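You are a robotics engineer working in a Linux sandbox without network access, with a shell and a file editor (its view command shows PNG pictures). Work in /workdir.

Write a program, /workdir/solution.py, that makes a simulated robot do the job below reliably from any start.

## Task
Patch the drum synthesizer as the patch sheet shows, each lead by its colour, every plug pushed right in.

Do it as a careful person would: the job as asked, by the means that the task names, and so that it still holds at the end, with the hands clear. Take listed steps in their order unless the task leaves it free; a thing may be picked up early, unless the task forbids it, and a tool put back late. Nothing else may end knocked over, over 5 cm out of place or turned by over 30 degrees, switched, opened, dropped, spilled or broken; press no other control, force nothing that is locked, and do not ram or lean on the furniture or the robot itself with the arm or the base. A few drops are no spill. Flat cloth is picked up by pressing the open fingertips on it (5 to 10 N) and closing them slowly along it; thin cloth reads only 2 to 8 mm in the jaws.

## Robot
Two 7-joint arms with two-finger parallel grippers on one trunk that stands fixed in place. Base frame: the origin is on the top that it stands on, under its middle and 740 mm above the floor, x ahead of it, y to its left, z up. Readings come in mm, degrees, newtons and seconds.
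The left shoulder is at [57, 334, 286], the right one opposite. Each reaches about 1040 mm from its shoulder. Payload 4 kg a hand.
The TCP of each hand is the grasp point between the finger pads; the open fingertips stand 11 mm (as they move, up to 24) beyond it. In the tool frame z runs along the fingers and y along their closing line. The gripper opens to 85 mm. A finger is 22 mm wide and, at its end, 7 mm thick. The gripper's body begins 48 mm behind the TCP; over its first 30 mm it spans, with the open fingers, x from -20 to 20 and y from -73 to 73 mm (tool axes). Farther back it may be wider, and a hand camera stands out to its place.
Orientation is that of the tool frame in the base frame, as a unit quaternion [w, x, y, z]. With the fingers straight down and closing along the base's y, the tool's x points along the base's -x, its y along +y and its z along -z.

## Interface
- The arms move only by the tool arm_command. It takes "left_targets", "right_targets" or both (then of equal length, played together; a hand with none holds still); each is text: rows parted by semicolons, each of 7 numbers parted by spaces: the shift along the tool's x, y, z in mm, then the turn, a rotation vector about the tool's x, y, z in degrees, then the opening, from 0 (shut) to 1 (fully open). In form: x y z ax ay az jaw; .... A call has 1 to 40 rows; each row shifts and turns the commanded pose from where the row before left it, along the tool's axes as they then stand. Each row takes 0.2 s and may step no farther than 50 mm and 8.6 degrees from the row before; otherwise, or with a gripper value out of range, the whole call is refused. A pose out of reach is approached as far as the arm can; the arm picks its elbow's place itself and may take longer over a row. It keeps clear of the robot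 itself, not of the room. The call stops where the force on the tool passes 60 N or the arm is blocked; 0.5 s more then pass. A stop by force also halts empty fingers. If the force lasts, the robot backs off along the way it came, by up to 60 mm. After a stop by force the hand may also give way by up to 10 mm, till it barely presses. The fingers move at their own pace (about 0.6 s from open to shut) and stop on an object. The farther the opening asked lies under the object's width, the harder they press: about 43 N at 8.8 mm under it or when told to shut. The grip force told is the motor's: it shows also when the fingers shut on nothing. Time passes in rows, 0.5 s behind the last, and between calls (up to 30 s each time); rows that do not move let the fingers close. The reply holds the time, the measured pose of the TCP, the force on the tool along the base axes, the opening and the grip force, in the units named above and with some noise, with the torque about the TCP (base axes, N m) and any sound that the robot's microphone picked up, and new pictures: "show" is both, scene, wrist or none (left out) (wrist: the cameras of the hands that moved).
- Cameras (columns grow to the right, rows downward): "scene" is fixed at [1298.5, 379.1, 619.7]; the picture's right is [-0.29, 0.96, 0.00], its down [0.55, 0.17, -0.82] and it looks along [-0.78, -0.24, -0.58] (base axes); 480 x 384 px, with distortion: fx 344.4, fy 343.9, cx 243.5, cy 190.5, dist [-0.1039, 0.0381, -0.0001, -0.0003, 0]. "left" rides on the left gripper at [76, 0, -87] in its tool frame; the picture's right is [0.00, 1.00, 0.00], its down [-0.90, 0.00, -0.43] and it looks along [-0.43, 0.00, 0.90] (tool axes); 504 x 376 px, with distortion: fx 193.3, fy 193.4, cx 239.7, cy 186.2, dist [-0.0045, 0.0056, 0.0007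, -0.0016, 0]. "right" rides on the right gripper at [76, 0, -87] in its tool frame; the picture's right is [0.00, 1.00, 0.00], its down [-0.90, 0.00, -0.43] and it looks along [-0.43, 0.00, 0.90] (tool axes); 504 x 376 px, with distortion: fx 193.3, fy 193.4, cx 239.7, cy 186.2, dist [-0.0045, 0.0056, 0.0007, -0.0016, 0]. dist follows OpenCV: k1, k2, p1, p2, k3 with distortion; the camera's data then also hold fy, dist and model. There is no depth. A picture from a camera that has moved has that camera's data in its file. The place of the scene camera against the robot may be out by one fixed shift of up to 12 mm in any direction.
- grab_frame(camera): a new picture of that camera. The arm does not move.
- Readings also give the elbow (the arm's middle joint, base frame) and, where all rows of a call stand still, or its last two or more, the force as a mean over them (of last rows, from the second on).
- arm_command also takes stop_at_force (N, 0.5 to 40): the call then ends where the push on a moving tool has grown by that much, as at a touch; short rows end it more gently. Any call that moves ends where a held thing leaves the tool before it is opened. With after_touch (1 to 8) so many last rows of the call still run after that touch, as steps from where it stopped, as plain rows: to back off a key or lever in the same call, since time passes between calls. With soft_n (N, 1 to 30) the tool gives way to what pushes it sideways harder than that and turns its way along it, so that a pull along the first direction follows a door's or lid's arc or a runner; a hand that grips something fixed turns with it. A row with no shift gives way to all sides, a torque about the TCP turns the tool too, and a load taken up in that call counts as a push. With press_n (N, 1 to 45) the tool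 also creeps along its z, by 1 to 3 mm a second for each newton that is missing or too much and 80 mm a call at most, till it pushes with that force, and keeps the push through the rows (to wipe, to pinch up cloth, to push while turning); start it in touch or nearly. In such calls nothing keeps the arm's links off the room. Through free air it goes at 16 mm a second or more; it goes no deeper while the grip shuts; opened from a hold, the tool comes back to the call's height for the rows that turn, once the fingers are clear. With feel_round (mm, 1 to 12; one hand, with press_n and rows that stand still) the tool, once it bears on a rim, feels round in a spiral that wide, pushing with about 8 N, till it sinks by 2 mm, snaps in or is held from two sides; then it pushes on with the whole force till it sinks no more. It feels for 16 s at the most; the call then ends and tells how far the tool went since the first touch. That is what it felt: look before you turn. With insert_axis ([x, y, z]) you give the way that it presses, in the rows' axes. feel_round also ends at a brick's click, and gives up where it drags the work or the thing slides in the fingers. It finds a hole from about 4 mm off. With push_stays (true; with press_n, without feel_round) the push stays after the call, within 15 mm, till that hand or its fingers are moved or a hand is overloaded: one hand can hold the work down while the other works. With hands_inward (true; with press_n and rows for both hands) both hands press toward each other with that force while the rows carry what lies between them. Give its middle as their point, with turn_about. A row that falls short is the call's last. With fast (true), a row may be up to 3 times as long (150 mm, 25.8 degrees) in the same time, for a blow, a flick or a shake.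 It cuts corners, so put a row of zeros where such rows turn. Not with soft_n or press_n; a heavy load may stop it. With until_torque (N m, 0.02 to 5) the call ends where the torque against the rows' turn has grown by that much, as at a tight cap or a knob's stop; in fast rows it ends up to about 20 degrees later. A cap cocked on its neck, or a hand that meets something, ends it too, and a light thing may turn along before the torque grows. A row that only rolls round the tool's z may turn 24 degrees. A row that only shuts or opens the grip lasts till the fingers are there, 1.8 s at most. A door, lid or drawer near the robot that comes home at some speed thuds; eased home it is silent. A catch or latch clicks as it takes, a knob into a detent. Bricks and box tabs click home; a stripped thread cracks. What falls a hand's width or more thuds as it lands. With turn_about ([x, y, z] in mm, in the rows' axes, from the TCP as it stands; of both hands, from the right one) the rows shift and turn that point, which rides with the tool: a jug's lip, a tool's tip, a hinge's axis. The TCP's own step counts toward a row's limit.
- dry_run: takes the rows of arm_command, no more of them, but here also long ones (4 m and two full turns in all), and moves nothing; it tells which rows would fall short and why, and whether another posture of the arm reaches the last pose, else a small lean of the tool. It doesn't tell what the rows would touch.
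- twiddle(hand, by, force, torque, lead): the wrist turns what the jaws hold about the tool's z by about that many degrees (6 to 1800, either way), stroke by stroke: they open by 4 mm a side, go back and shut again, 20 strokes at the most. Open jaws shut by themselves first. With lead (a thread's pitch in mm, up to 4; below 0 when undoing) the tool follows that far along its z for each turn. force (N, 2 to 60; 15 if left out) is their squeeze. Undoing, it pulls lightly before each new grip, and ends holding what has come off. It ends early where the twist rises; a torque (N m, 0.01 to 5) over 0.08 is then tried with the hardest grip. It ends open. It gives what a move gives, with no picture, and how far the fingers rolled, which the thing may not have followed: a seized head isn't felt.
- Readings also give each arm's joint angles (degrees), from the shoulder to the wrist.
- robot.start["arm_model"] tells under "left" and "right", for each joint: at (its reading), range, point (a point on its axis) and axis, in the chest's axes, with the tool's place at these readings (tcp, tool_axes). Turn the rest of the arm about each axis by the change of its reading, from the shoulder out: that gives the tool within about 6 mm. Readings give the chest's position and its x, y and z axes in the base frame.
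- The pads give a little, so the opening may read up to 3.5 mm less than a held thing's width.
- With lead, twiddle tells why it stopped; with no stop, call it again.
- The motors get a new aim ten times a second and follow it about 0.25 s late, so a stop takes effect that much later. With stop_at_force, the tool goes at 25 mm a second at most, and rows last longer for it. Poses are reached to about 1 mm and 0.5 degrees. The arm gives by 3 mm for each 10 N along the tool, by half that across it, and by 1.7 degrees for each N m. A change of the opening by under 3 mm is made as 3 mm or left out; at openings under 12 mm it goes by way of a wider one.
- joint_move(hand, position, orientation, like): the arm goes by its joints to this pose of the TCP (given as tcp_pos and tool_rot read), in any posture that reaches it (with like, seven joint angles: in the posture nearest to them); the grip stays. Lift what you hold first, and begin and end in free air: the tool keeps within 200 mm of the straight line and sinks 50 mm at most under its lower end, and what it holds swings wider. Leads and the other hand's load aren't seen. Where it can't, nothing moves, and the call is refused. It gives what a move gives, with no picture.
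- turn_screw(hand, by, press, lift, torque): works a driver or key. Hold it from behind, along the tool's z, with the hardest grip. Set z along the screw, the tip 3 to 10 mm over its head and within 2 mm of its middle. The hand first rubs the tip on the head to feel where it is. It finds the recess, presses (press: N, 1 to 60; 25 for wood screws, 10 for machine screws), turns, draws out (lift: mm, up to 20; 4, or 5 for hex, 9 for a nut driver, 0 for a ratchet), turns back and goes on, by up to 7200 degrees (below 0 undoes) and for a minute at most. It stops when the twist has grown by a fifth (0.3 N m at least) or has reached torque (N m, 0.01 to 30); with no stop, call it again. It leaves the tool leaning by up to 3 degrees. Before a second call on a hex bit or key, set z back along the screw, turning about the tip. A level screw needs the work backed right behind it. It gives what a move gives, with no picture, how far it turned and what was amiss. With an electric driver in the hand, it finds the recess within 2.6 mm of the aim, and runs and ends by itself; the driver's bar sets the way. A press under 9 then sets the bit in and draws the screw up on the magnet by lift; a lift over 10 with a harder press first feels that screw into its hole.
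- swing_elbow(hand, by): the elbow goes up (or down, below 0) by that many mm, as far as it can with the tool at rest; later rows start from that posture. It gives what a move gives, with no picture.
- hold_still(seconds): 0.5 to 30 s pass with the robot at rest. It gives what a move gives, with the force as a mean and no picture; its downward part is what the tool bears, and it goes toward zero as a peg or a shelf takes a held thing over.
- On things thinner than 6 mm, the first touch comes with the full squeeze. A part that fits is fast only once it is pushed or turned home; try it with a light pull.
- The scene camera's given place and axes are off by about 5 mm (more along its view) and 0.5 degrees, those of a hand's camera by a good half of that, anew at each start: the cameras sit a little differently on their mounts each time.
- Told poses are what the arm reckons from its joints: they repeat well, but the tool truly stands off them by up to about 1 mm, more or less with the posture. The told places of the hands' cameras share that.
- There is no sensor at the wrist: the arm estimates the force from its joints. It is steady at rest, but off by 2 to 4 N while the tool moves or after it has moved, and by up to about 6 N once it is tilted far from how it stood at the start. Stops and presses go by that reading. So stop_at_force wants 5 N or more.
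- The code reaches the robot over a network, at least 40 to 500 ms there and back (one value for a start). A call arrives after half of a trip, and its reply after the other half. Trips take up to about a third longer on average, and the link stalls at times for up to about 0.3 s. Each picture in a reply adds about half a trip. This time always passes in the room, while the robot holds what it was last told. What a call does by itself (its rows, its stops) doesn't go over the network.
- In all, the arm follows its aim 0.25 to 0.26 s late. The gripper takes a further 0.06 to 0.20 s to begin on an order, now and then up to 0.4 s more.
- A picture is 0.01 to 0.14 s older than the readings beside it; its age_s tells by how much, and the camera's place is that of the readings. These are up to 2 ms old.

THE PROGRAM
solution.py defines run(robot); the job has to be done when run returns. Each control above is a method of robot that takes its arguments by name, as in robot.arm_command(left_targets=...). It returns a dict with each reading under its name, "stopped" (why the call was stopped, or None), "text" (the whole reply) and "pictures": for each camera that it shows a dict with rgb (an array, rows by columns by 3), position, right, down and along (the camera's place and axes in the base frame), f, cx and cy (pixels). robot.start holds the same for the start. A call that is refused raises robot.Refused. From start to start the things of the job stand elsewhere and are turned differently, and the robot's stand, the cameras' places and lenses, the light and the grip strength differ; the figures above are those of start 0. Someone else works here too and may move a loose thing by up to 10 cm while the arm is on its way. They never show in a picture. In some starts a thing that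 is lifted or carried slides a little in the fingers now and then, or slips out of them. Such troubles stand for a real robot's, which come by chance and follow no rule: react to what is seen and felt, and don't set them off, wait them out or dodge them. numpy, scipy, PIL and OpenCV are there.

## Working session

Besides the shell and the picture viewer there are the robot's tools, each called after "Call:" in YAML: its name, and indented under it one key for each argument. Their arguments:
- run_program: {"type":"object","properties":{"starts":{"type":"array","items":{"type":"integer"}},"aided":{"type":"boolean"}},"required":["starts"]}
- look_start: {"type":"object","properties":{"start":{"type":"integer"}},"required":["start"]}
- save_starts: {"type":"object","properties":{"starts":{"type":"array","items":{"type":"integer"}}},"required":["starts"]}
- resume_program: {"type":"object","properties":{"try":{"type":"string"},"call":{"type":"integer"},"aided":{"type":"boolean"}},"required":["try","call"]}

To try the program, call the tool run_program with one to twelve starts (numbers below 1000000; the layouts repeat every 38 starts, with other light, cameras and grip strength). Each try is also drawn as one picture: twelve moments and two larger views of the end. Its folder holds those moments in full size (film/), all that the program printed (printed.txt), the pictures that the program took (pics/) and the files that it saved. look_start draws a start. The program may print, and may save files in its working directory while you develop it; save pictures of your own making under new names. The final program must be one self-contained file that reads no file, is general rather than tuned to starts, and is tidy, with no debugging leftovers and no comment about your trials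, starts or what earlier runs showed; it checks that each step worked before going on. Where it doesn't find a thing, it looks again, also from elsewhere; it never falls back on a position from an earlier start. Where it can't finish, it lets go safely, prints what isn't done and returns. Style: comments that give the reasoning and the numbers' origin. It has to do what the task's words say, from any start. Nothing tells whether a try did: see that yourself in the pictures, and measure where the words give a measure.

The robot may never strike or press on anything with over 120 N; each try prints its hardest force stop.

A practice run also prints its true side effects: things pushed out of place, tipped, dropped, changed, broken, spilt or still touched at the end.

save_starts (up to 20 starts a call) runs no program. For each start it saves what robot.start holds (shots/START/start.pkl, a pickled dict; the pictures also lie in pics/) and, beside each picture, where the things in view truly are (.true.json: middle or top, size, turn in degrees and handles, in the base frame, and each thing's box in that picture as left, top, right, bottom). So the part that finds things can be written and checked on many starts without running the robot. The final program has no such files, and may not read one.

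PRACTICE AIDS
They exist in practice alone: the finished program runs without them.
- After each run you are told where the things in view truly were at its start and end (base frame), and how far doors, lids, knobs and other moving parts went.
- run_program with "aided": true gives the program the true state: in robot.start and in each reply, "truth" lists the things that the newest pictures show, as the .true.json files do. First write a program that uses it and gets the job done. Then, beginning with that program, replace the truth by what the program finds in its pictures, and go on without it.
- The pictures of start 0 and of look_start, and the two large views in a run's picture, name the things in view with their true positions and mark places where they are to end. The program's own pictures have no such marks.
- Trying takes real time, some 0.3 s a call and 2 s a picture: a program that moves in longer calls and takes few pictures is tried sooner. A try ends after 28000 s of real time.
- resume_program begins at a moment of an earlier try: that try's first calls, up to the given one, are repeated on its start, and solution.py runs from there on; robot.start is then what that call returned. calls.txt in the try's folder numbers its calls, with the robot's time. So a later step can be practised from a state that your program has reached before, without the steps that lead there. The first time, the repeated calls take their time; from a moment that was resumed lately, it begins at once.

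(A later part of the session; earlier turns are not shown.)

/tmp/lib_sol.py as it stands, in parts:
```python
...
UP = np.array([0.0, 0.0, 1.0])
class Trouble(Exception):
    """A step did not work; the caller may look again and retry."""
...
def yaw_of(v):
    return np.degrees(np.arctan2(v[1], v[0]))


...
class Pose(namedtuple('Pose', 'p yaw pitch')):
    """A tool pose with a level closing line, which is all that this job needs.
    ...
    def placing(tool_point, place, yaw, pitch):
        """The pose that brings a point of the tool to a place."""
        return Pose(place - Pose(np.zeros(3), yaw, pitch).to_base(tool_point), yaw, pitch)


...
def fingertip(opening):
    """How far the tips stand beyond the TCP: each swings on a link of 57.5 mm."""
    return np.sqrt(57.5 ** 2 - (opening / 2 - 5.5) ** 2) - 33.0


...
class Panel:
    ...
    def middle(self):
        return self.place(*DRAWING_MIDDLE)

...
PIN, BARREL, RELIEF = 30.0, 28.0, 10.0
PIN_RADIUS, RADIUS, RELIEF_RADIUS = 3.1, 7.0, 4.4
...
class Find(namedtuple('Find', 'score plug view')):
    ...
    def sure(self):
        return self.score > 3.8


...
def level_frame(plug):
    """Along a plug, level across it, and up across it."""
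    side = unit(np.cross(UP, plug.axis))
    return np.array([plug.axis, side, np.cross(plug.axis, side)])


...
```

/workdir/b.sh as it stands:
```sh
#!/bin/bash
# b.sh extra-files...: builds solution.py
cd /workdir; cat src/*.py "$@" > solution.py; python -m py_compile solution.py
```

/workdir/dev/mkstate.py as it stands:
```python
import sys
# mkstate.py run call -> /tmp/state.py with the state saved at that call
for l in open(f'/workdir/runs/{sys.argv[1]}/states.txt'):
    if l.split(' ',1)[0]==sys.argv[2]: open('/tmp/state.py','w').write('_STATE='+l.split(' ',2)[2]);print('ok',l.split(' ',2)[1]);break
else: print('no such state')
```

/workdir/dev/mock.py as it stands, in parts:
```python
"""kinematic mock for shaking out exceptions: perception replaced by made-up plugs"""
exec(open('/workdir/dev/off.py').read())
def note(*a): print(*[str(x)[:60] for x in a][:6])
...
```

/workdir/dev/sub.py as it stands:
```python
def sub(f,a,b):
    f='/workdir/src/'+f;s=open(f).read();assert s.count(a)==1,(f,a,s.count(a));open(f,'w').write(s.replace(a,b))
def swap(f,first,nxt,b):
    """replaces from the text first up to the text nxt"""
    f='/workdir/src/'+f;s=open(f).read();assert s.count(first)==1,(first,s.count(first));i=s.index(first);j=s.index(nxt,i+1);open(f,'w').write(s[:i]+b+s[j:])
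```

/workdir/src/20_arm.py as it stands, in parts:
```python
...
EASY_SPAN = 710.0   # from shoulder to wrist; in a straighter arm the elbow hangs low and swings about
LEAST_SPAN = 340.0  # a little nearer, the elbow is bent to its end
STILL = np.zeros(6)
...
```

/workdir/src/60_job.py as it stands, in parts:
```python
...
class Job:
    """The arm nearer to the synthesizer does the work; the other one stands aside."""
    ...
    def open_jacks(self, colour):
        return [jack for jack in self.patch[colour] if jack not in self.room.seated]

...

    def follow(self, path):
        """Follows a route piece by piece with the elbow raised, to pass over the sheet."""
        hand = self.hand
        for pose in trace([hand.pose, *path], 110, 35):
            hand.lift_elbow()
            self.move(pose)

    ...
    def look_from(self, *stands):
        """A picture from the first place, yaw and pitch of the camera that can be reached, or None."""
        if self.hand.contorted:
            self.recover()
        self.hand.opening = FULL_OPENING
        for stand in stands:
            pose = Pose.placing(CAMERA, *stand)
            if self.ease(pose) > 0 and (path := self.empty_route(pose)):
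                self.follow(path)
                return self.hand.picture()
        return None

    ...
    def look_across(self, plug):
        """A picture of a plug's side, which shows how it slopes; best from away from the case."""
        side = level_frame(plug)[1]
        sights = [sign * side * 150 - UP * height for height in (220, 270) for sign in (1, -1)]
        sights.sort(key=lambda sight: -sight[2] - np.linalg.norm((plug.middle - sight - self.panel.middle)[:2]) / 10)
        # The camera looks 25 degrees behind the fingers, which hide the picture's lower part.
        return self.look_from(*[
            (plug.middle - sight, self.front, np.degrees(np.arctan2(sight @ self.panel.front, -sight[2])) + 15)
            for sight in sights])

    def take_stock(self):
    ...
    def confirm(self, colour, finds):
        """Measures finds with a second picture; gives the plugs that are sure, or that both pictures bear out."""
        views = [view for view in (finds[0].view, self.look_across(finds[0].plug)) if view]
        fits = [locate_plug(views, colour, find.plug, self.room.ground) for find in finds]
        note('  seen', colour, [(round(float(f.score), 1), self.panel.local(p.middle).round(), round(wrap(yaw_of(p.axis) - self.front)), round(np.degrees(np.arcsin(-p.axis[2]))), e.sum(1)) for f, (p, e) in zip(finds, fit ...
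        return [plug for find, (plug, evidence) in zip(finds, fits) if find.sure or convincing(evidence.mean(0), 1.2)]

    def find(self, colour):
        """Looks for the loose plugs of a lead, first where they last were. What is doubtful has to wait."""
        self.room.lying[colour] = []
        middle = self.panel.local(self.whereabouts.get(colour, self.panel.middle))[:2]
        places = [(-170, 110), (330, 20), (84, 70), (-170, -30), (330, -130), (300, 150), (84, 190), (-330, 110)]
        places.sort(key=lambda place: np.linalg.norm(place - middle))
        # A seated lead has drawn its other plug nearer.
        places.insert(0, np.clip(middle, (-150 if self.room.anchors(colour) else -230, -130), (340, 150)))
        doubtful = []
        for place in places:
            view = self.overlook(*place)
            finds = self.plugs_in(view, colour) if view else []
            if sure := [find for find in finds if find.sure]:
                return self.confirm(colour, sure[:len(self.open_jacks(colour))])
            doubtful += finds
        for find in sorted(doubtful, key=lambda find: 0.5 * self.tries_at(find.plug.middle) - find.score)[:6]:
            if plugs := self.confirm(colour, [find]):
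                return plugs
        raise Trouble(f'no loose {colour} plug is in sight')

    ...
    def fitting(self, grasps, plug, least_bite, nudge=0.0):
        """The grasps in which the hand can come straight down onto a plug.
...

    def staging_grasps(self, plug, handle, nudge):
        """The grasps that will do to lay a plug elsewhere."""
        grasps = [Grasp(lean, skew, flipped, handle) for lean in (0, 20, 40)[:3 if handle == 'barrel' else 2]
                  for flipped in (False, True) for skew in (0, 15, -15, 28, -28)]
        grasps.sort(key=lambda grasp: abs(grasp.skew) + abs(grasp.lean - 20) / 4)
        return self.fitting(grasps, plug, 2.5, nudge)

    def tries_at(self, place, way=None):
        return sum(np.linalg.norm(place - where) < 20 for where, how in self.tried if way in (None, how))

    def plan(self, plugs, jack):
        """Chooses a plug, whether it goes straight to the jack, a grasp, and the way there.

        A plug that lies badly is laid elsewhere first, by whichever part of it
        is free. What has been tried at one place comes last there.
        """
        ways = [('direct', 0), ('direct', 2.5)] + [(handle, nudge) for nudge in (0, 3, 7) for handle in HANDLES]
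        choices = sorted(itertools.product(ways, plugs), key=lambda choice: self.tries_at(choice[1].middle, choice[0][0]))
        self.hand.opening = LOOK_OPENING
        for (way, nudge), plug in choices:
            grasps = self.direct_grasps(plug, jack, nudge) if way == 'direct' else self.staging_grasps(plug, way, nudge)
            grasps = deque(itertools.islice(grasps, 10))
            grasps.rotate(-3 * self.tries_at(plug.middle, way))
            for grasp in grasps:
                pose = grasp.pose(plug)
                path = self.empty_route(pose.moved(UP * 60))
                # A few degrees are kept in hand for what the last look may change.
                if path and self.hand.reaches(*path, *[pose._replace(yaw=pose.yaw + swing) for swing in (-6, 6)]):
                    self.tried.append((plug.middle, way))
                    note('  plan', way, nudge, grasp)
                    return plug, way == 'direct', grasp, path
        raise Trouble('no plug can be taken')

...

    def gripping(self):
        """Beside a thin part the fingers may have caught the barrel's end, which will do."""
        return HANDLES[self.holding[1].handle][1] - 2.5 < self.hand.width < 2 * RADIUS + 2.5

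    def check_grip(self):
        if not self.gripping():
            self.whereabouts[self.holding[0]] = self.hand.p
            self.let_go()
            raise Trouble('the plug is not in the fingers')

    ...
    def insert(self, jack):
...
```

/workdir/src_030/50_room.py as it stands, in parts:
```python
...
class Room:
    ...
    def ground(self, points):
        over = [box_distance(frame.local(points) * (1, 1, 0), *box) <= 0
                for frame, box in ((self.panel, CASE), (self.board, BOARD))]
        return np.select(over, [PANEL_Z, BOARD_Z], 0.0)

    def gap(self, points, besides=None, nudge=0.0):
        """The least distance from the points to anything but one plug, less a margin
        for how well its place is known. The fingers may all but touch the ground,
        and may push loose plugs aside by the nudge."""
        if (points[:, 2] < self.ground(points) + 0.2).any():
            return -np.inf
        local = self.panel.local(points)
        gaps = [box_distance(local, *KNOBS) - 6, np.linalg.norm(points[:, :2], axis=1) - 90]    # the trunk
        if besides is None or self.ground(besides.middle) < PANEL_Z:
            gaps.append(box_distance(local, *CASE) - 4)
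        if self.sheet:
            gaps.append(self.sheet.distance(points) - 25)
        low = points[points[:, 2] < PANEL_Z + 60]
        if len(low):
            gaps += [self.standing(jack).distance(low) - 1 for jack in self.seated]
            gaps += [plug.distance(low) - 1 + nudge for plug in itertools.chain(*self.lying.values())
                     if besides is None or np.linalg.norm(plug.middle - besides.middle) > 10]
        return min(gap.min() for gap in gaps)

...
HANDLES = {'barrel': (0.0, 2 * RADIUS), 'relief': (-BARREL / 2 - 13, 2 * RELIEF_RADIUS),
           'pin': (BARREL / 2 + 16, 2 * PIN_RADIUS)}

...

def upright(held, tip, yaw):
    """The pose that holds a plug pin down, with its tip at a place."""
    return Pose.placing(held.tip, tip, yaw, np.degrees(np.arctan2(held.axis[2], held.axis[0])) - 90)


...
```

```bash
cd /workdir && cat > /tmp/e2.py <<'EOF'
import sys; sys.path.insert(0,'/workdir/dev')
from sub import *
sub('20_arm.py','LEAST_SPAN = 340.0  # a little nearer, the elbow is bent to its end','LEAST_SPAN = 260.0  # at 240 the elbow is bent to its end')
s=open('/workdir/src/60_job.py').read().replace('self.follow(','self.traverse(').replace('def follow(self','def traverse(self');open('/workdir/src/60_job.py','w').write(s)
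sub('50_room.py',"""           'pin': (BARREL / 2 + 16, 2 * PIN_RADIUS)}""","""           'pin': (BARREL / 2 + 16, 2 * PIN_RADIUS), 'ends': (0.0, BARREL)}""")
sub('50_room.py','''def upright(held, tip, yaw):''','''class EndGrasp(Grasp):
    """For a plug so near a wall that no finger fits beside it: the fingertips stand on its
    pin and its relief, and take the barrel by its ends.

    The skew is here a shift away from the wall, and the bite counts from the barrel's top.
    """

    def pose(self, plug):
        side = level_frame(plug)[1]
        place = plug.middle + side * self.skew + UP * (RADIUS - self.bite)
        return Pose.placing((0, 0, fingertip(BARREL)), place, yaw_of(side) + 180 * self.flipped, 0)

    def deepest(self, plug, ground):
        """The relief lies 2.6 mm under the barrel's top; the rest makes a light push."""
        return self._replace(bite=4.5)


def upright(held, tip, yaw):''')
swap('60_job.py','    def staging_grasps(','    def tries_at(','''    def staging_grasps(self, plug, handle, nudge):
        """The grasps that will do to lay a plug elsewhere."""
        kind, leans, skews = {'barrel': (Grasp, (0, 20, 40), (0, 15, 28)),
                              'ends': (EndGrasp, (0,), (0, 5, 10))}.get(handle, (Grasp, (0, 20), (0, 15, 28)))
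        grasps = [kind(lean, skew, flipped, handle) for lean in leans for flipped in (False, True)
                  for skew in dict.fromkeys(np.outer(skews, (1, -1)).ravel())]
        grasps.sort(key=lambda grasp: abs(grasp.skew) + abs(grasp.lean - 20) / 4)
        return self.fitting(grasps, plug, 2.5, nudge)

''')
sub('60_job.py','''        raise Trouble('no plug can be taken')''','''        self.tried += [(plug.middle, 'none') for plug in plugs] * 2
        raise Trouble('no plug can be taken')''')
swap('60_job.py','    def gripping(self):','    def check_grip(','''    def gripping(self):
        """Beside a thin part the fingers may have caught the barrel's end or the cord, which will do."""
        thickness = HANDLES[self.holding[1].handle][1]
        least = thickness - 2.5 if thickness >= 2 * RADIUS else 2.5
        return least < self.hand.width < max(thickness, 2 * RADIUS) + 2.5

''')
sub('60_job.py','''            if sure := [find for find in finds if find.sure]:
                return self.confirm(colour, sure[:len(self.open_jacks(colour))])
''','''            sure = [find for find in finds if find.sure][:loose]
            # A plug that has given trouble waits too, for the lead's other one may lie better.
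            if len(sure) == loose or any(self.tries_at(find.plug.middle) < 2 for find in sure):
                return self.confirm(colour, sure)
''')
sub('60_job.py','''        doubtful = []
        for place in places:''','''        doubtful, loose = [], len(self.open_jacks(colour))
        for place in places:''')
EOF
python /tmp/e2.py && cd dev && python mock.py; cd ..; cut -c1-20 runs/030_start65/states.txt
```

```text
stock {'red': [[269.0, -134.0], [287.0, -191.0]], 'blue': [[-87.0,
  seen blue [(5.0, array([-87.,  99.,  18.]), 0, 0, array([8., 8.])), (5
  plan direct 0 Grasp(lean=63, skew=20, flipped=False, handle='barrel', bite
take blue [-87.  99.  18.] [ 74.3 -66.9   0. ] [0. 0. 0.] [8.]
  grip 14.0 0.0 6.301382652091295 [-0.  0. -0.] [0. 0. 0.]
  carry (1, 2) -110.0 190.0 0 []
  held blue [0. 0. 0.] [0. 0. 0.] 0.0
  held blue [0. 0. 0.] [0. 0. 0.] 0.0
  entry (1, 2) -27.0 [  0.   -0.  -17.5] [ 0. -0.  0.] [0. 0. 0.]
  touch -0.49945651917067835 5 0 10.54 [0. 0. 0.]
  press -0.49945651917067835 14.0 [ 0. -0.] [0. 0. 0.] 
  touch -0.49945651917067835 5 12 10.54 [0. 0. 0.]
  seen blue [(5.0, array([-135.,   60.,   18.]), -70, 0, array([8., 8.])
  plan direct 0 Grasp(lean=44, skew=28, flipped=False, handle='barrel', bite
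take blue [-135.   60.   18.] [-37.5 -92.7   0. ] [0. 0. 0.] [8.]
  grip 14.0 0.0 6.298747891969207 [ 0. -0.  0.] [0. 0. 0.]
  carry (2, 0) -110.0 190.0 0 [119]
  held blue [0. 0. 0.] [0. 0. 0.] 0.0
  held blue [0. 0. 0.] [0. 0. 0.] 0.0
  entry (2, 0) -46.0 [ -0.    0.  -17.5] [ 0. -0.  0.] [0. 0. 0.]
  touch -0.49945651917067835 5 0 10.54 [0. 0. 0.]
  press -0.49945651917067835 14.0 [-0.  0.] [0. 0. 0.] 
  touch -0.49945651917067835 5 12 10.54 [0. 0. 0.]
  seen green [(5.0, array([-162.,   99.,   18.]), 0, 0, array([8., 8.])),
  plan direct 0 Grasp(lean=58, skew=0, flipped=False, handle='barrel', bite=
take green [-162.   99.   18.] [ 74.3 -66.9   0. ] [0. 0. 0.] [8.]
  grip 14.0 0.0 6.300514251625426 [ 0. -0. -0.] [0. 0. 0.]
  carry (2, 1) -110.0 190.0 0 []
  held green [0. 0. 0.] [0. 0. 0.] 0.0
  held green [0. 0. 0.] [0. 0. 0.] 0.0
  entry (2, 1) -31.999999999999993 [ -0.    0.  -17.5] [-0. -0. -0.] [0. 0. 0.]
  touch -0.49945651917067835 5 0 10.54 [0. 0. 0.]
  press -0.49945651917067835 14.0 [-0. -0.] [0. 0. 0.] 
  touch -0.49945651917067835 5 12 10.54 [0. 0. 0.]
  seen green [(5.0, array([-135.,   60.,   18.]), -70, 0, array([8., 8.])
  plan direct 0 Grasp(lean=44, skew=28, flipped=False, handle='barrel', bite
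take green [-135.   60.   18.] [-37.5 -92.7   0. ] [0. 0. 0.] [8.]
  grip 14.0 0.0 6.298103127058759 [-0.  0.  0.] [0. 0. 0.]
  carry (3, 1) -125.0 190.0 0 [171]
  held green [0. 0. 0.] [0. 0. 0.] 0.0
  held green [0. 0. 0.] [0. 0. 0.] 0.0
  entry (3, 1) -46.0 [ -0.    0.  -17.5] [0. 0. 0.] [0. 0. 0.]
  touch -0.49945651917067835 5 0 10.54 [0. 0. 0.]
  press -0.49945651917067835 14.0 [-0.  0.] [0. 0. 0.] 
  touch -0.49945651917067835 5 12 10.54 [0. 0. 0.]
  seen yellow [(5.0, array([-276.,  145.,   18.]), 0, 0, array([8., 8.])),
  plan direct 0 Grasp(lean=58, skew=0, flipped=False, handle='barrel', bite=
take yellow [-238.   99.   18.] [ 74.3 -66.9   0. ] [0. 0. 0.] [8.]
  grip 14.0 0.0 6.299098303514402 [ 0. -0.  0.] [0. 0. 0.]
  carry (1, 1) -110.0 190.0 0 []
  held yellow [0. 0. 0.] [0. 0. 0.] 0.0
  held yellow [0. 0. 0.] [0. 0. 0.] 0.0
  entry (1, 1) -31.999999999999993 [  0.    0.  -17.5] [ 0. -0.  0.] [0. 0. 0.]
  touch -0.49945651917067835 5 0 10.54 [0. 0. 0.]
  press -0.49945651917067835 14.0 [ 0. -0.] [0. 0. 0.] 
  touch -0.49945651917067835 5 12 10.54 [0. 0. 0.]
  seen yellow [(5.0, array([-135.,   60.,   18.]), -70, 0, array([8., 8.])
  plan direct 0 Grasp(lean=44, skew=28, flipped=False, handle='barrel', bite
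take yellow [-135.   60.   18.] [-37.5 -92.7   0. ] [0. 0. 0.] [8.]
  grip 14.0 0.0 6.298000156819171 [ 0. -0.  0.] [0. 0. 0.]
  carry (3, 0) -110.0 190.0 0 [167]
  held yellow [0. 0. 0.] [0. 0. 0.] 0.0
  held yellow [0. 0. 0.] [0. 0. 0.] 0.0
  entry (3, 0) -46.0 [ -0.   -0.  -17.5] [ 0.  0. -0.] [0. 0. 0.]
  touch -0.49945651917067835 5 0 10.54 [0. 0. 0.]
  press -0.49945651917067835 14.0 [-0. -0.] [0. 0. 0.] 
  touch -0.49945651917067835 5 12 10.54 [0. 0. 0.]
  seen purple [(5.0, array([-351.,  145.,   18.]), 0, 0, array([8., 8.])),
  plan direct 0 Grasp(lean=58, skew=0, flipped=False, handle='barrel', bite=
take purple [-313.   99.   18.] [ 74.3 -66.9   0. ] [0. 0. 0.] [8.]
  grip 14.0 0.0 6.299101377407414 [ 0. -0.  0.] [0. 0. 0.]
  carry (2, 2) -125.00000000000001 190.0 0 []
  held purple [0. 0. 0.] [0. 0. 0.] 0.0
  held purple [0. 0. 0.] [0. 0. 0.] 0.0
  entry (2, 2) -31.999999999999993 [ -0.   -0.  -17.5] [-0.  0. -0.] [0. 0. 0.]
  touch -0.49945651917067835 5 0 10.54 [0. 0. 0.]
  press -0.49945651917067835 14.0 [-0.  0.] [0. 0. 0.] 
  touch -0.49945651917067835 5 12 10.54 [0. 0. 0.]
  seen purple [(5.0, array([-135.,   60.,   18.]), -70, 0, array([8., 8.])
  plan direct 0 Grasp(lean=44, skew=28, flipped=False, handle='barrel', bite
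take purple [-135.   60.   18.] [-37.5 -92.7   0. ] [0. 0. 0.] [8.]
  grip 14.0 0.0 6.297607975134909 [-0. -0.  0.] [0. 0. 0.]
  carry (3, 3) -95.0 190.0 0 [106]
  held purple [0. 0. 0.] [0. 0. 0.] 0.0
  held purple [0. 0. 0.] [0. 0. 0.] 0.0
  entry (3, 3) -46.0 [  0.   -0.  -17.5] [ 0. -0.  0.] [0. 0. 0.]
  touch -0.49945651917067835 5 0 10.54 [0. 0. 0.]
  press -0.49945651917067835 14.0 [ 0. -0.] [0. 0. 0.] 
  touch -0.49945651917067835 5 12 10.54 [0. 0. 0.]
  seen red [(5.0, array([ 269., -134.,    7.]), 0, 0, array([8., 8.])),
  plan direct 0 Grasp(lean=63, skew=-28, flipped=False, handle='barrel', bit
take red [ 269. -134.    7.] [ 74.3 -66.9   0. ] [0. 0. 0.] [8.]
  grip 14.0 0.0 6.300635894833543 [-0.  0. -0.] [0. 0. 0.]
  carry (1, 0) -125.0 190.0 0 []
  held red [0. 0. 0.] [0. 0. 0.] 0.0
  held red [0. 0. 0.] [0. 0. 0.] 0.0
  entry (1, 0) -27.0 [ -0.   -0.  -17.5] [-0.  0. -0.] [0. 0. 0.]
  touch -0.49945651917067835 5 0 10.54 [0. 0. 0.]
  press -0.49945651917067835 14.0 [-0. -0.] [0. 0. 0.] 
  touch -0.49945651917067835 5 12 10.54 [0. 0. 0.]
  seen red [(5.0, array([ 303., -139.,    7.]), 114, 0, array([8., 8.])
  plan direct 0 Grasp(lean=58, skew=-10, flipped=False, handle='barrel', bit
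take red [ 303. -139.    7.] [30.9 95.1  0. ] [0. 0. 0.] [8.]
  grip 14.0 0.0 6.300677282068182 [ 0.  0. -0.] [0. 0. 0.]
  carry (0, 0) 110.0 190.0 0 [133]
  held red [0. 0. 0.] [0. 0. 0.] 0.0
  held red [0. 0. 0.] [0. 0. 0.] 0.0
  entry (0, 0) -31.999999999999993 [ -0.   -0.  -17.5] [0. 0. 0.] [0. 0. 0.]
  touch -0.49945651917067835 5 0 10.54 [0. 0. 0.]
  press -0.49945651917067835 14.0 [-0. -0.] [0. 0. 0.] 
  touch -0.49945651917067835 5 12 10.54 [0. 0. 0.]
  seen white [(5.0, array([390.,  64.,   7.]), 0, 0, array([8., 8.])), (5
  plan direct 0 Grasp(lean=63, skew=0, flipped=False, handle='barrel', bite=
take white [415.   9.   7.] [ 74.3 -66.9   0. ] [0. 0. 0.] [8.]
  grip 14.0 0.0 6.3018354286072364 [-0.  0. -0.] [0. 0. 0.]
  carry (2, 3) -110.0 190.0 0 []
  held white [0. 0. 0.] [0. 0. 0.] 0.0
  held white [0. 0. 0.] [0. 0. 0.] 0.0
  entry (2, 3) -27.0 [  0.   -0.  -17.5] [ 0. -0. -0.] [0. 0. 0.]
  touch -0.49945651917067835 5 0 10.54 [0. 0. 0.]
  press -0.49945651917067835 14.0 [0. 0.] [0. 0. 0.] 
  touch -0.49945651917067835 5 12 10.54 [0. 0. 0.]
  seen white [(5.0, array([ 303., -139.,    7.]), 114, 0, array([8., 8.])
  plan direct 0 Grasp(lean=58, skew=-10, flipped=False, handle='barrel', bit
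take white [ 303. -139.    7.] [30.9 95.1  0. ] [0. 0. 0.] [8.]
  grip 14.0 0.0 6.301497423093575 [ 0.  0. -0.] [0. 0. 0.]
  carry (0, 1) 110.0 190.0 0 [101]
  held white [0. 0. 0.] [0. 0. 0.] 0.0
  held white [0. 0. 0.] [0. 0. 0.] 0.0
  entry (0, 1) -31.999999999999993 [ -0.   -0.  -17.5] [ 0. -0.  0.] [0. 0. 0.]
  touch -0.49945651917067835 5 0 10.54 [0. 0. 0.]
  press -0.49945651917067835 14.0 [0. 0.] [0. 0. 0.] 
  touch -0.49945651917067835 5 12 10.54 [0. 0. 0.]
  elbow 31.821283296676256 31.821283296676256 [20.  0.  0.  0.  0.  0.  0.]
  elbow 33.92122191344515 33.92122191344515 [20.  0.  0.  0.  0.  0.  0.]
  elbow 35.427630621512776 35.427630621512776 [20.  0.  0.  0.  0.  0.  0.]
  elbow 27.134015126446002 27.134015126446002 [20.  0.  0.  0.  0.  0.  0.]
  inspect (1, 2) 4 -1.0 0.0 0.0
  inspect (2, 0) 4 -1.0 0.0 0.0
  inspect (2, 1) 4 -1.0 0.0 0.0
  inspect (3, 1) 4 -1.0 0.0 0.0
  inspect (1, 1) 4 -1.0 0.0 0.0
  inspect (3, 0) 4 -1.0 0.0 0.0
  inspect (2, 2) 4 9.0 1.243712 1.259988
  inspect (3, 3) 4 -1.0 0.0 0.0
  inspect (1, 0) 4 -1.0 0.0 0.0
  inspect (0, 0) 4 -1.0 0.0 0.0
  inspect (2, 3) 4 -1.0 -0.001714468 2.0029864
  inspect (0, 1) 4 -1.0 -0.40061182 1.2474111
  touch -0.49945651917067835 5 0 10.54 [0. 0. 0.]
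  press -0.49945651917067835 14.0 [ 0. -0.] [0. 0. 0.] 
  touch -0.49945651917067835 5 12 10.54 [0. 0. 0.]
  elbow 31.821189769539387 31.821189769539387 [20.  0.  0.  0.  0.  0.  0.]
  elbow 33.92075632984461 33.92075632984461 [20.  0.  0.  0.  0.  0.  0.]
  elbow 35.42747501740746 35.42747501740746 [20.  0.  0.  0.  0.  0.  0.]
  elbow 27.134214636861998 27.134214636861998 [20.  0.  0.  0.  0.  0.  0.]
  inspect (1, 2) 4 -1.0 0.0 0.0
  inspect (2, 0) 4 -1.0 0.0 0.0
  inspect (2, 1) 4 -1.0 0.0 0.0
  inspect (3, 1) 4 -1.0 0.0 0.0
  inspect (1, 1) 4 -1.0 0.0 0.0
  inspect (3, 0) 4 -1.0 0.0 0.0
  inspect (2, 2) 4 9.0 1.243712 1.259988
  inspect (3, 3) 4 -1.0 0.0 0.0
  inspect (1, 0) 4 -1.0 0.0 0.0
  inspect (0, 0) 4 -1.0 0.0 0.0
  inspect (2, 3) 4 -1.0 -0.001714468 2.0029864
  inspect (0, 1) 4 -1.0 -0.40061182 1.2474111
  touch -0.49945651917067835 5 0 10.54 [0. 0. 0.]
  press -0.49945651917067835 14.0 [ 0. -0.] [0. 0. 0.] 
  touch -0.49945651917067835 5 12 10.54 [0. 0. 0.]
  elbow 31.82098118243084 31.82098118243084 [20.  0.  0.  0.  0.  0.  0.]
  elbow 33.92114389578637 33.92114389578637 [20.  0.  0.  0.  0.  0.  0.]
  elbow 35.427670468746214 35.427670468746214 [20.  0.  0.  0.  0.  0.  0.]
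  elbow 27.133858298295195 27.133858298295195 [20.  0.  0.  0.  0.  0.  0.]
  inspect (1, 2) 4 -1.0 0.0 0.0
  inspect (2, 0) 4 -1.0 0.0 0.0
  inspect (2, 1) 4 -1.0 0.0 0.0
  inspect (3, 1) 4 -1.0 0.0 0.0
  inspect (1, 1) 4 -1.0 0.0 0.0
  inspect (3, 0) 4 -1.0 0.0 0.0
  inspect (2, 2) 4 9.0 1.243712 1.259988
  inspect (3, 3) 4 -1.0 0.0 0.0
  inspect (1, 0) 4 -1.0 0.0 0.0
  inspect (0, 0) 4 -1.0 0.0 0.0
  inspect (2, 3) 4 -1.0 -0.001714468 2.0029864
  inspect (0, 1) 4 -1.0 -0.40061182 1.2474111
  touch -0.49945651917067835 5 0 10.54 [0. 0. 0.]
  press -0.49945651917067835 14.0 [-0.  0.] [0. 0. 0.] 
  touch -0.49945651917067835 5 12 10.54 [0. 0. 0.]
  elbow 31.821168253570704 31.821168253570704 [20.  0.  0.  0.  0.  0.  0.]
  elbow 33.92113838240152 33.92113838240152 [20.  0.  0.  0.  0.  0.  0.]
  elbow 35.427632605796816 35.427632605796816 [20.  0.  0.  0.  0.  0.  0.]
  elbow 27.134466609870742 27.134466609870742 [20.  0.  0.  0.  0.  0.  0.]
  inspect (1, 2) 4 -1.0 0.0 0.0
  inspect (2, 0) 4 -1.0 0.0 0.0
  inspect (2, 1) 4 -1.0 0.0 0.0
  inspect (3, 1) 4 -1.0 0.0 0.0
  inspect (1, 1) 4 -1.0 0.0 0.0
  inspect (3, 0) 4 -1.0 0.0 0.0
  inspect (2, 2) 4 9.0 1.243712 1.259988
  inspect (3, 3) 4 -1.0 0.0 0.0
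  inspect (1, 0) 4 -1.0 0.0 0.0
  inspect (0, 0) 4 -1.0 0.0 0.0
  inspect (2, 3) 4 -1.0 -0.001714468 2.0029864
  inspect (0, 1) 4 -1.0 -0.40061182 1.2474111
  touch -0.49945651917067835 5 0 10.54 [0. 0. 0.]
  press -0.49945651917067835 14.0 [-0. -0.] [0. 0. 0.] 
  touch -0.49945651917067835 5 12 10.54 [0. 0. 0.]
  elbow 31.821180250250563 31.821180250250563 [20.  0.  0.  0.  0.  0.  0.]
  elbow 33.92115958728243 33.92115958728243 [20.  0.  0.  0.  0.  0.  0.]
  elbow 35.42765372096471 35.42765372096471 [20.  0.  0.  0.  0.  0.  0.]
  elbow 27.133959880865405 27.133959880865405 [20.  0.  0.  0.  0.  0.  0.]
  inspect (1, 2) 4 -1.0 0.0 0.0
  inspect (2, 0) 4 -1.0 0.0 0.0
  inspect (2, 1) 4 -1.0 0.0 0.0
  inspect (3, 1) 4 -1.0 0.0 0.0
  inspect (1, 1) 4 -1.0 0.0 0.0
  inspect (3, 0) 4 -1.0 0.0 0.0
  inspect (2, 2) 4 9.0 1.243712 1.259988
  inspect (3, 3) 4 -1.0 0.0 0.0
  inspect (1, 0) 4 -1.0 0.0 0.0
  inspect (0, 0) 4 -1.0 0.0 0.0
  inspect (2, 3) 4 -1.0 -0.001714468 2.0029864
  inspect (0, 1) 4 -1.0 -0.40061182 1.2474111
  touch -0.49945651917067835 5 0 10.54 [0. 0. 0.]
  press -0.49945651917067835 14.0 [0. 0.] [0. 0. 0.] 
  touch -0.49945651917067835 5 12 10.54 [0. 0. 0.]
  unfold from [635.3 130.3 400. ] [20.  0.  0.  0.  0.  0.  0.]
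  unfolded [570.  105.7 400. ] [20.  0.  0.  0.  0.  0.  0.]
12 1543.3676280343848 []
29 blue {'panel': ([
80 blue {'panel': ([
142 green {'panel': 
196 green {'panel': 
253 yellow {'panel':
305 yellow {'panel':
320 yellow {'panel':
334 yellow {'panel':
389 purple {'panel':
449 purple {'panel':
473 purple {'panel':
524 red {'panel': ([
580 red {'panel': ([
605 red {'panel': ([
634 red {'panel': ([
683 white {'panel': 
697 white {'panel': 
713 white {'panel': 
729 white {'panel': 
745 white {'panel': 
761 white {'panel': 
777 white {'panel': 
793 white {'panel': 
809 white {'panel': 
825 white {'panel': 
841 inspect {'panel'
```

```bash
cd /workdir && cat dev/film.py; python dev/mkstate.py 030_start65 683 && ./b.sh dev/rec.py /tmp/state.py
```

```text
# scene pictures along the carry
_carry=Job.carry
def _c(j,jack,held,yaws):
    mv=j.move
    def move(*poses,step=48.0):
        path=trace([j.hand.pose,*map(j.hand.unwound,poses)],step,8.0)
        n=max(len(path)//7,1)
        for k in range(0,len(path),n):
            mv(*path[k:k+n],step=step);j.scene()
    j.move=move
    try: return _carry(j,jack,held,yaws)
    finally: del j.move
Job.carry=_c
import sys
def _ins(j,jack):
    held=j.holding[1].held();j.carry(jack,held,j.yaws_for(held,jack,j.hand.p));sys.exit()
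Job.insert=_ins
ok white
```

Call:
resume_program:
  try: "030_start65"
  call: 683
  aided: true

```text
start 65: the program ran to its end; ended at 2409 s after 527 calls; force stops 4, the hardest at 60 N; side effects: none; picture: runs/031_start65/film.png
truly, at the start (base frame, mm): synth lead middle [593.0, 505.0, 4.0]; synth lead plug middle [637.0, 354.0, 7.0], turned 21.0 degrees; synth lead plug middle [653.0, 416.0, 7.0], turned 22.0 degrees; synth lead middle [415.0, 20.0, 14.0]; synth lead plug middle [509.0, -104.0, 18.0], turned 44.0 degrees; synth lead plug middle [504.0, -44.0, 18.0], turned 44.0 degrees; synth lead middle [306.0, -84.0, 14.0]; synth lead plug middle [400.0, -207.0, 18.0], turned 44.0 degrees; synth lead plug middle [396.0, -148.0, 18.0], turned 44.0 degrees; synth lead middle [360.0, -32.0, 14.0]; synth lead plug middle [454.0, -155.0, 18.0], turned 44.0 degrees; synth lead plug middle [450.0, -96.0, 18.0], turned 44.0 degrees; synth lead middle [640.0, 539.0, 4.0]; synth lead plug middle [741.0, 422.0, 7.0], turned 43.0 degrees; synth lead plug middle [734.0, 482.0, 7.0], turned 49.0 degrees; synth lead middle [252.0, -135.0, 14.0]
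truly, at the end (base frame, mm): synth lead middle [461.0, 146.0, 95.0]; synth lead plug middle [533.0, 134.0, 65.0], turned -53.0 degrees; synth lead plug middle [492.0, 95.0, 65.0], turned -103.0 degrees; synth lead middle [654.0, 132.0, 93.0]; synth lead plug middle [574.0, 173.0, 65.0], turned -88.0 degrees; synth lead plug middle [597.0, 67.0, 65.0], turned -67.0 degrees; synth lead middle [571.0, 186.0, 94.0]; synth lead plug middle [614.0, 211.0, 65.0], turned -116.0 degrees; synth lead plug middle [565.0, 101.0, 65.0], turned -57.0 degrees; synth lead middle [632.0, 210.0, 102.0]; synth lead plug middle [646.0, 178.0, 65.0], turned -102.0 degrees; synth lead plug middle [605.0, 139.0, 65.0], turned -48.0 degrees; synth lead middle [448.0, 132.0, 74.0]; synth lead plug middle [524.0, 62.0, 65.0], turned -40.0 degrees; synth lead plug middle [517.0, 245.0, 18.0], turned 126.0 degrees; synth lead middle [647.0, 173.0, 114.0]
10 troubles; Not done: the white plug in module 3, jack 4 is missing. ; real 1019 cpu 30
```

```bash
cd /workdir; grep -v elbow runs/031_start65/notes.txt | cut -c1-210 | head -70
```

```text
#0 0s === step white
#18 1439s   seen white [(4.4, ([125., -89.,  30.]), 91, -13, ([ 2.1, -0. ], dtype=float32))]
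#20 1439s   plan ends 0 EndGrasp(lean=0, skew=np.int64(5), flipped=False, handle='ends', bite=4.5)
#32 1466s take white [114.7 -91.6  27.9] [65.6 72.1 22.3] [-9.4 -4.8 -2.3] [3.]
#35 1472s   grip 0.00 29.8 4.38 [-0.   0.1  0.1] [-1.5 -1.  -0.6]
#36 1473s TROUBLE white the plug is not in the fingers
#41 1485s   unfold from [509.3 245.1 399.6] [  43.1   25.9   57.9   65.9  -22.1   99.4 -129.1]
#42 1494s   unfolded [571.   87.  400.4] [ 16.4  25.9 -10.3  58.1  -0.9  82.5  20.9]
#42 1494s === step white
#60 1518s   seen white [(5.7, ([115., -88.,  22.]), 92, -16, ([ 3.2, -1. ], dtype=float32))]
#62 1518s   plan ends 0 EndGrasp(lean=0, skew=np.int64(10), flipped=True, handle='ends', bite=4.5)
#66 1526s take white [115.  -85.9  21.8] [74.8 60.2 27.9] [ 1.7 -1.1  0.1] [1.4]
#69 1531s   grip 0.00 28.1 4.64 [-0.1  0.3  0.5] [-1.  -0.2 -0.6]
#70 1532s TROUBLE white the plug is not in the fingers
#75 1545s   unfold from [510.9 245.7 400. ] [  4.   20.8 -10.3  64.1   3.5  95.4  38.2]
#76 1547s   unfolded [571.1  87.4 399.9] [ 15.1  25.9 -12.4  58.4   0.   82.2  20.7]
#76 1547s === step white
#134 1632s   seen white [(5.2, ([-274.,   -3.,   19.]), -68, 1, ([2.9, 3.1], dtype=float32)), (5.1, ([110., -86.,  19.]), 88, 6, ([ 3. , -0.1], dtype=float32))]
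#136 1632s   plan direct 0 Grasp(lean=63, skew=0, flipped=False, handle='barrel', bite=(7.0716905661559695))
#145 1650s take white [-274.8   -4.    18.7] [-42.4 -90.6  -1. ] [-0.8  0.2 -0. ] [3.2]
#148 1655s   grip 13.70 37.5 6.85 [-0.3  0.2  0.4] [-1.6 -2.5  1. ]
#151 1659s   carry (0, 1) -110.00 190.00 0 []
#154 1674s   follow 5 True [0.9 1.1] 0.11 0.06
#154 1674s   held white [-0.6  0.1 -1.1] [-0.6 -0.3 -1.1] -0.07
#157 1677s   follow 5 True [0.9 1. ] 0.03 0.04
#157 1677s   held white [-0.5  0.2 -1.1] [-0.4 -0.1 -1.2] -0.12
#162 1692s   entry (0, 1) -27.12 [  0.4   0.3 -16.8] [ 0.3 -3.   0.2] [-2.6 -1.6 -2.2] 13.70  it sank and bears again, or is held from
#168 1698s   stop (left hand): the force on the tool changed by as much [525.5  63.2 124.2] -140.38 -0.07 [-1.7 -1.7  0.3] to [525.3  63.1 106.5]
#168 1698s   touch 10.70 5 0 10.80 [-1.7 -1.7  0.3]
#170 1702s   press 10.90 8.10 [ 0.8 -0.7] [-16.2   6.   45.4] 
#171 1703s   boost -0.60 8.10 [-8.6  2.  34.1] heard: snap None
#180 1727s   stop (left hand): the force on the tool changed by as much [525.8  62.6 112.8] -139.87 -0.15 [-2.9 -0.3  1.1] to [525.3  63.1 106.5]
#180 1727s   touch -0.70 10 12 11.20 [-2.9 -0.3  1.1]
#184 1738s === step white
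#203 1766s   seen white [(5.5, ([ 99., -90.,  30.]), 88, 5, ([2.8, 0. ], dtype=float32))]
#205 1766s   plan ends 0 EndGrasp(lean=0, skew=np.int64(5), flipped=False, handle='ends', bite=4.5)
#217 1792s take white [109.8 -97.5  29. ] [82.  56.7 -8. ] [ 2.7 12.8 -0.9] [2.7]
#220 1798s   grip 0.00 29.5 4.89 [-0.1  0.7 -0.4] [-1.8 -0.1 -0.1]
#221 1799s TROUBLE white the plug is not in the fingers
#226 1811s   unfold from [502.4 247.8 400.2] [  32.    20.2   34.4   67.2  -11.3   95.7 -125.6]
#227 1819s   unfolded [571.4  88.2 399.8] [ 16.1  25.8 -10.4  58.5  -1.   82.2  21.2]
#227 1819s === step white
#245 1844s   seen white [(5.5, ([112., -94.,  24.]), 83, -2, ([ 3.4, -0.5], dtype=float32))]
#247 1844s   plan ends 0 EndGrasp(lean=0, skew=np.int64(10), flipped=True, handle='ends', bite=4.5)
#251 1852s take white [111.5 -90.3  24. ] [85.5 51.7  3.5] [ 2.4 -2.8  0. ] [2.1]
#254 1857s   grip 0.00 27.8 4.94 [ 0.8 -0.2 -0.3] [-3.2 -1.4 -1.7]
#255 1858s TROUBLE white the plug is not in the fingers
#260 1871s   unfold from [506.9 246.7 399.7] [  1.8  20.  -13.8  65.5   4.7  94.5  44.5]
#261 1873s   unfolded [571.1  87.5 399.7] [ 16.   26.  -11.2  58.4  -0.2  82.3  20.9]
#261 1873s === step white
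#279 1897s   seen white [(5.7, ([112., -94.,  24.]), 82, -4, ([ 3.4, -0.4], dtype=float32))]
#281 1897s   plan ends 0 EndGrasp(lean=0, skew=np.int64(10), flipped=False, handle='ends', bite=4.5)
#292 1924s take white [111.3 -95.6  24. ] [78.6 61.5  6.1] [-1.5  1.  -0.1] [3.2]
#295 1929s   grip 0.00 30.7 4.18 [-0.3 -0.6  0.3] [-2.5 -3.1 -2.1]
#296 1930s TROUBLE white the plug is not in the fingers
#301 1943s   unfold from [500.7 249.5 400.4] [  30.6   19.4   31.6   67.9   -9.8   94.9 -129.5]
#302 1951s   unfolded [571.5  87.5 399.8] [ 15.8  25.9 -11.   58.4  -0.8  82.2  21. ]
#302 1951s === step white
#319 1974s   seen white [(5.6, ([111., -94.,  24.]), 82, -1, ([ 3.4, -0.7], dtype=float32))]
#321 1974s   plan ends 0 EndGrasp(lean=0, skew=np.int64(5), flipped=True, handle='ends', bite=4.5)
#325 1981s take white [110.9 -90.2  24.3] [83.5 54.9  2.1] [ 2.5 -3.1 -0. ] [2.3]
#328 1987s   grip 0.00 28.3 4.73 [ 0.1  0.  -0.2] [-2.1 -1.5  0.2]
#329 1988s TROUBLE white the plug is not in the fingers
#334 2000s   unfold from [508.5 242.9 399.5] [  2.8  20.6 -12.5  64.7   3.9  95.1  43. ]
#335 2002s   unfolded [571.2  87.2 400.1] [ 14.7  26.1 -13.3  58.2   0.5  82.3  20.4]
#335 2002s === step white
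#353 2027s   seen white [(5.6, ([112., -94.,  24.]), 82, -4, ([ 3.3, -0.5], dtype=float32))]
#355 2027s   plan ends 0 EndGrasp(lean=0, skew=np.int64(5), flipped=False, handle='ends', bite=4.5)
#366 2054s take white [111.3 -95.3  24.1] [78.8 61.1  7.6] [-1.2  0.9 -0. ] [3.2]
#369 2059s   grip 0.00 27.6 4.95 [ 0.3  0.2 -0.5] [-2.  -0.5 -1.7]
```

View /workdir/runs/031_start65/film.png

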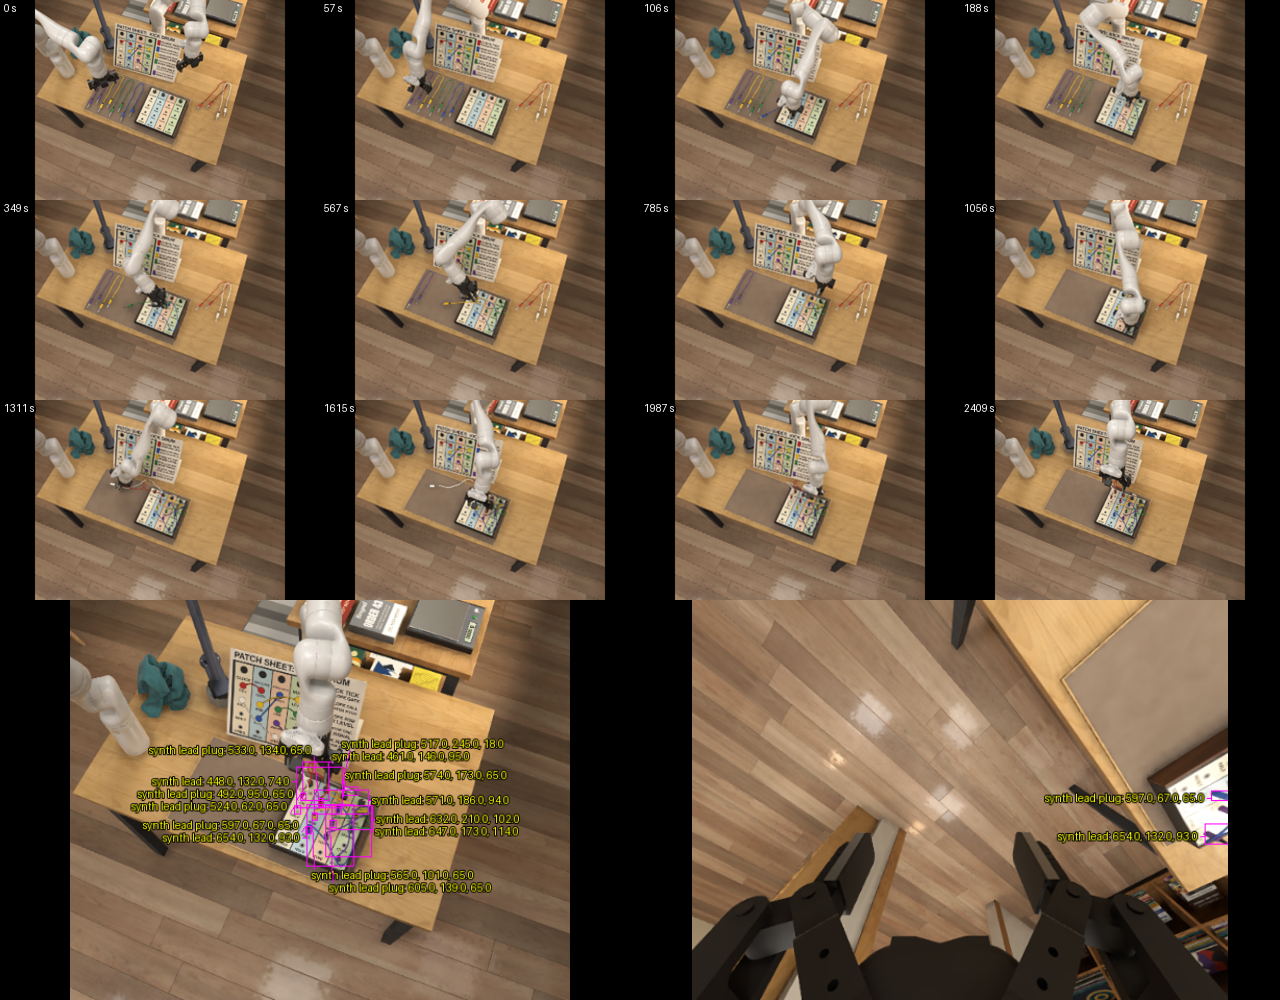

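```bash
cd /workdir && cat > /tmp/e3.py <<'EOF'
import sys; sys.path.insert(0,'/workdir/dev')
from sub import *
sub('50_room.py','''        """The relief lies 2.6 mm under the barrel's top; the rest makes a light push."""
        return self._replace(bite=4.5)
''','''        """The fingertips feel down to 2 mm under the top of a relief that lies on the ground."""
        return self._replace(bite=plug.middle[2] - ground(plug.middle) - RELIEF_RADIUS + 2)
''')
sub('50_room.py','''    def gap(self, points, besides=None, nudge=0.0):''','''    def in_sight(self, place, camera):
        ray = np.linspace(place, camera, 60)[1:]
        return (ray[:, 2] > self.ground(ray)).all()

    def gap(self, points, besides=None, nudge=0.0):''')
sub('60_job.py','''            for sight in sights])
''','''            for sight in sights if self.room.in_sight(plug.middle, plug.middle - sight)])
''')
EOF
python /tmp/e3.py && cat > /tmp/lim2.py <<'EOF'
_nc=Job.next_colour
_n0=[0]
def _nc2(j):
    _n0[0]+=1
    if _n0[0]>4 or len(j.room.seated)==12: raise SystemExit
    return _nc(j)
Job.next_colour=_nc2
EOF
python dev/mkstate.py 030_start65 683 && ./b.sh dev/rec.py /tmp/state.py /tmp/lim2.py
```

```text
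ok white
```

Call:
resume_program:
  try: "030_start65"
  call: 683
  aided: true

```text
start 65: the program ran to its end; ended at 1760 s after 199 calls; force stops 0; side effects: none; picture: runs/032_start65/film.png
truly, at the start (base frame, mm): synth lead middle [593.0, 505.0, 4.0]; synth lead plug middle [637.0, 354.0, 7.0], turned 21.0 degrees; synth lead plug middle [653.0, 416.0, 7.0], turned 22.0 degrees; synth lead middle [415.0, 20.0, 14.0]; synth lead plug middle [509.0, -104.0, 18.0], turned 44.0 degrees; synth lead plug middle [504.0, -44.0, 18.0], turned 44.0 degrees; synth lead middle [306.0, -84.0, 14.0]; synth lead plug middle [400.0, -207.0, 18.0], turned 44.0 degrees; synth lead plug middle [396.0, -148.0, 18.0], turned 44.0 degrees; synth lead middle [360.0, -32.0, 14.0]; synth lead plug middle [454.0, -155.0, 18.0], turned 44.0 degrees; synth lead plug middle [450.0, -96.0, 18.0], turned 44.0 degrees; synth lead middle [640.0, 539.0, 4.0]; synth lead plug middle [741.0, 422.0, 7.0], turned 43.0 degrees; synth lead plug middle [734.0, 482.0, 7.0], turned 49.0 degrees; synth lead middle [252.0, -135.0, 14.0]
truly, at the end (base frame, mm): synth lead middle [460.0, 146.0, 99.0]; synth lead plug middle [533.0, 134.0, 65.0], turned -53.0 degrees; synth lead plug middle [492.0, 95.0, 65.0], turned -103.0 degrees; synth lead middle [654.0, 132.0, 93.0]; synth lead plug middle [573.0, 173.0, 65.0], turned -88.0 degrees; synth lead plug middle [596.0, 67.0, 65.0], turned -67.0 degrees; synth lead middle [571.0, 186.0, 94.0]; synth lead plug middle [614.0, 211.0, 65.0], turned -116.0 degrees; synth lead plug middle [565.0, 101.0, 65.0], turned -56.0 degrees; synth lead middle [632.0, 210.0, 102.0]; synth lead plug middle [646.0, 178.0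, 65.0], turned -103.0 degrees; synth lead plug middle [605.0, 139.0, 65.0], turned -49.0 degrees; synth lead middle [387.0, 18.0, 51.0]; synth lead plug middle [524.0, 62.0, 65.0], turned -39.0 degrees; synth lead plug middle [305.0, -3.0, 18.0], turned 140.0 degrees; synth lead middle [647.0, 173.0, 114.0]
2 troubles;  ; real 528 cpu 14
```

```bash
cd /workdir; grep -v elbow runs/032_start65/notes.txt | cut -c1-190 | head -70
```

```text
#0 0s === step white
#9 1425s   seen white [(4.7, ([114., -87.,  18.]), 88, 1, ([2.9], dtype=float32))]
#11 1425s   plan ends 0 EndGrasp(lean=0, skew=np.int64(10), flipped=False, handle='ends', bite=(4.958946176975223))
#24 1449s take white [113.3 -87.6  18.4] [74.6 66.5 -2.4] [-0.4 -0.   0. ] [3.4]
#27 1454s   grip 0.00 27.8 4.93 [1.7 0.9 4.1] [-2.3  0.5  6.2]
#28 1456s TROUBLE white the plug is not in the fingers
#33 1468s   unfold from [509.7 246.6 400.2] [  40.6   23.7   51.5   66.5  -18.9   97.4 -125.6]
#34 1476s   unfolded [570.6  87.6 399.9] [16.6 25.6 -9.7 58.8 -1.3 82.  21.4]
#34 1476s === step white
#43 1486s   seen white [(4.9, ([110., -85.,  20.]), 83, -9, ([2.6], dtype=float32))]
#43 1486s TROUBLE white no plug can be taken
#48 1492s   unfold from [449.5 307.6 400.1] [-12.7   0.9  -2.6  92.1 -17.4  76.   59.1]
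#49 1494s   unfolded [570.8  87.1 399.4] [ 16.5  25.9 -10.2  58.4  -0.8  82.3  21. ]
#49 1494s === step white
#103 1573s   seen white [(5.1, ([-274.,   -3.,   19.]), -68, 0, ([2.8, 3.1], dtype=float32)), (4.7, ([109., -85.,  19.]), 85, 4, ([ 2.8, -0.2], dtype=float32))]
#105 1573s   plan direct 0 Grasp(lean=63, skew=0, flipped=False, handle='barrel', bite=(7.048263521350001))
#114 1590s take white [-275.4   -4.    18.7] [-42.1 -90.7  -0.6] [-1.3 -0.3 -0. ] [3.1]
#117 1596s   grip 13.70 37.9 7.27 [0.  0.4 0.1] [-1.7 -1.9  0.9]
#120 1599s   carry (0, 1) -110.00 190.00 0 []
#123 1614s   follow 5 True [0.9 1.1] 0.12 0.06
#123 1614s   held white [-0.6  0.3 -0.9] [-0.8  0.2 -0.8] 0.36
#126 1617s   follow 5 True [0.7 1.3] 0.04 0.04
#126 1617s   held white [-0.5  0.1 -0.8] [-0.8  0.  -0.7] 0.39
#131 1636s   entry (0, 1) -26.61 [ -0.3  -0.6 -17.1] [-0.3 -2.2 -0.6] [-1.9 -2.3 -1.1] 13.70  it sank and bears again, or is held from
#137 1643s   stop (left hand): the force on the tool changed by as much [525.   62.3 124. ] -140.01 -0.08 [-4.9 -1.   0.5] to [525.4  62.9 106.5]
#137 1643s   touch 10.50 5 0 10.80 [-4.9 -1.   0.5]
#139 1646s   press 10.70 8.10 [ 0.6 -0.7] [-17.5   7.   45. ] 
#140 1648s   boost -0.70 8.10 [-9.9  3.5 31.7] heard: snap None
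#149 1671s   stop (left hand): the force on the tool changed by as much [525.8  63.3 112.6] -140.01 0.04 [-1.1 -1.6  0.2] to [525.4  62.9 106.5]
#149 1671s   touch -0.90 10 12 10.80 [-1.1 -1.6  0.2]
#153 1682s === step white
#167 1698s   seen white [(5.6, ([108., -89.,  19.]), 93, 4, ([3.4], dtype=float32))]
#169 1698s   plan ends 0 EndGrasp(lean=0, skew=np.int64(10), flipped=False, handle='ends', bite=(5.545499505963273))
#182 1722s take white [107.2 -90.4  19. ] [71.2 69.9 -6.7] [-1.7  0.2  0.1] [3.2]
#185 1727s   grip 27.90 38.0 5.78 [-0.4  0.3  0.5] [-2.1  0.   1.2]
#187 1731s   lay [-230.  -60.   18.] -114.74 25
```

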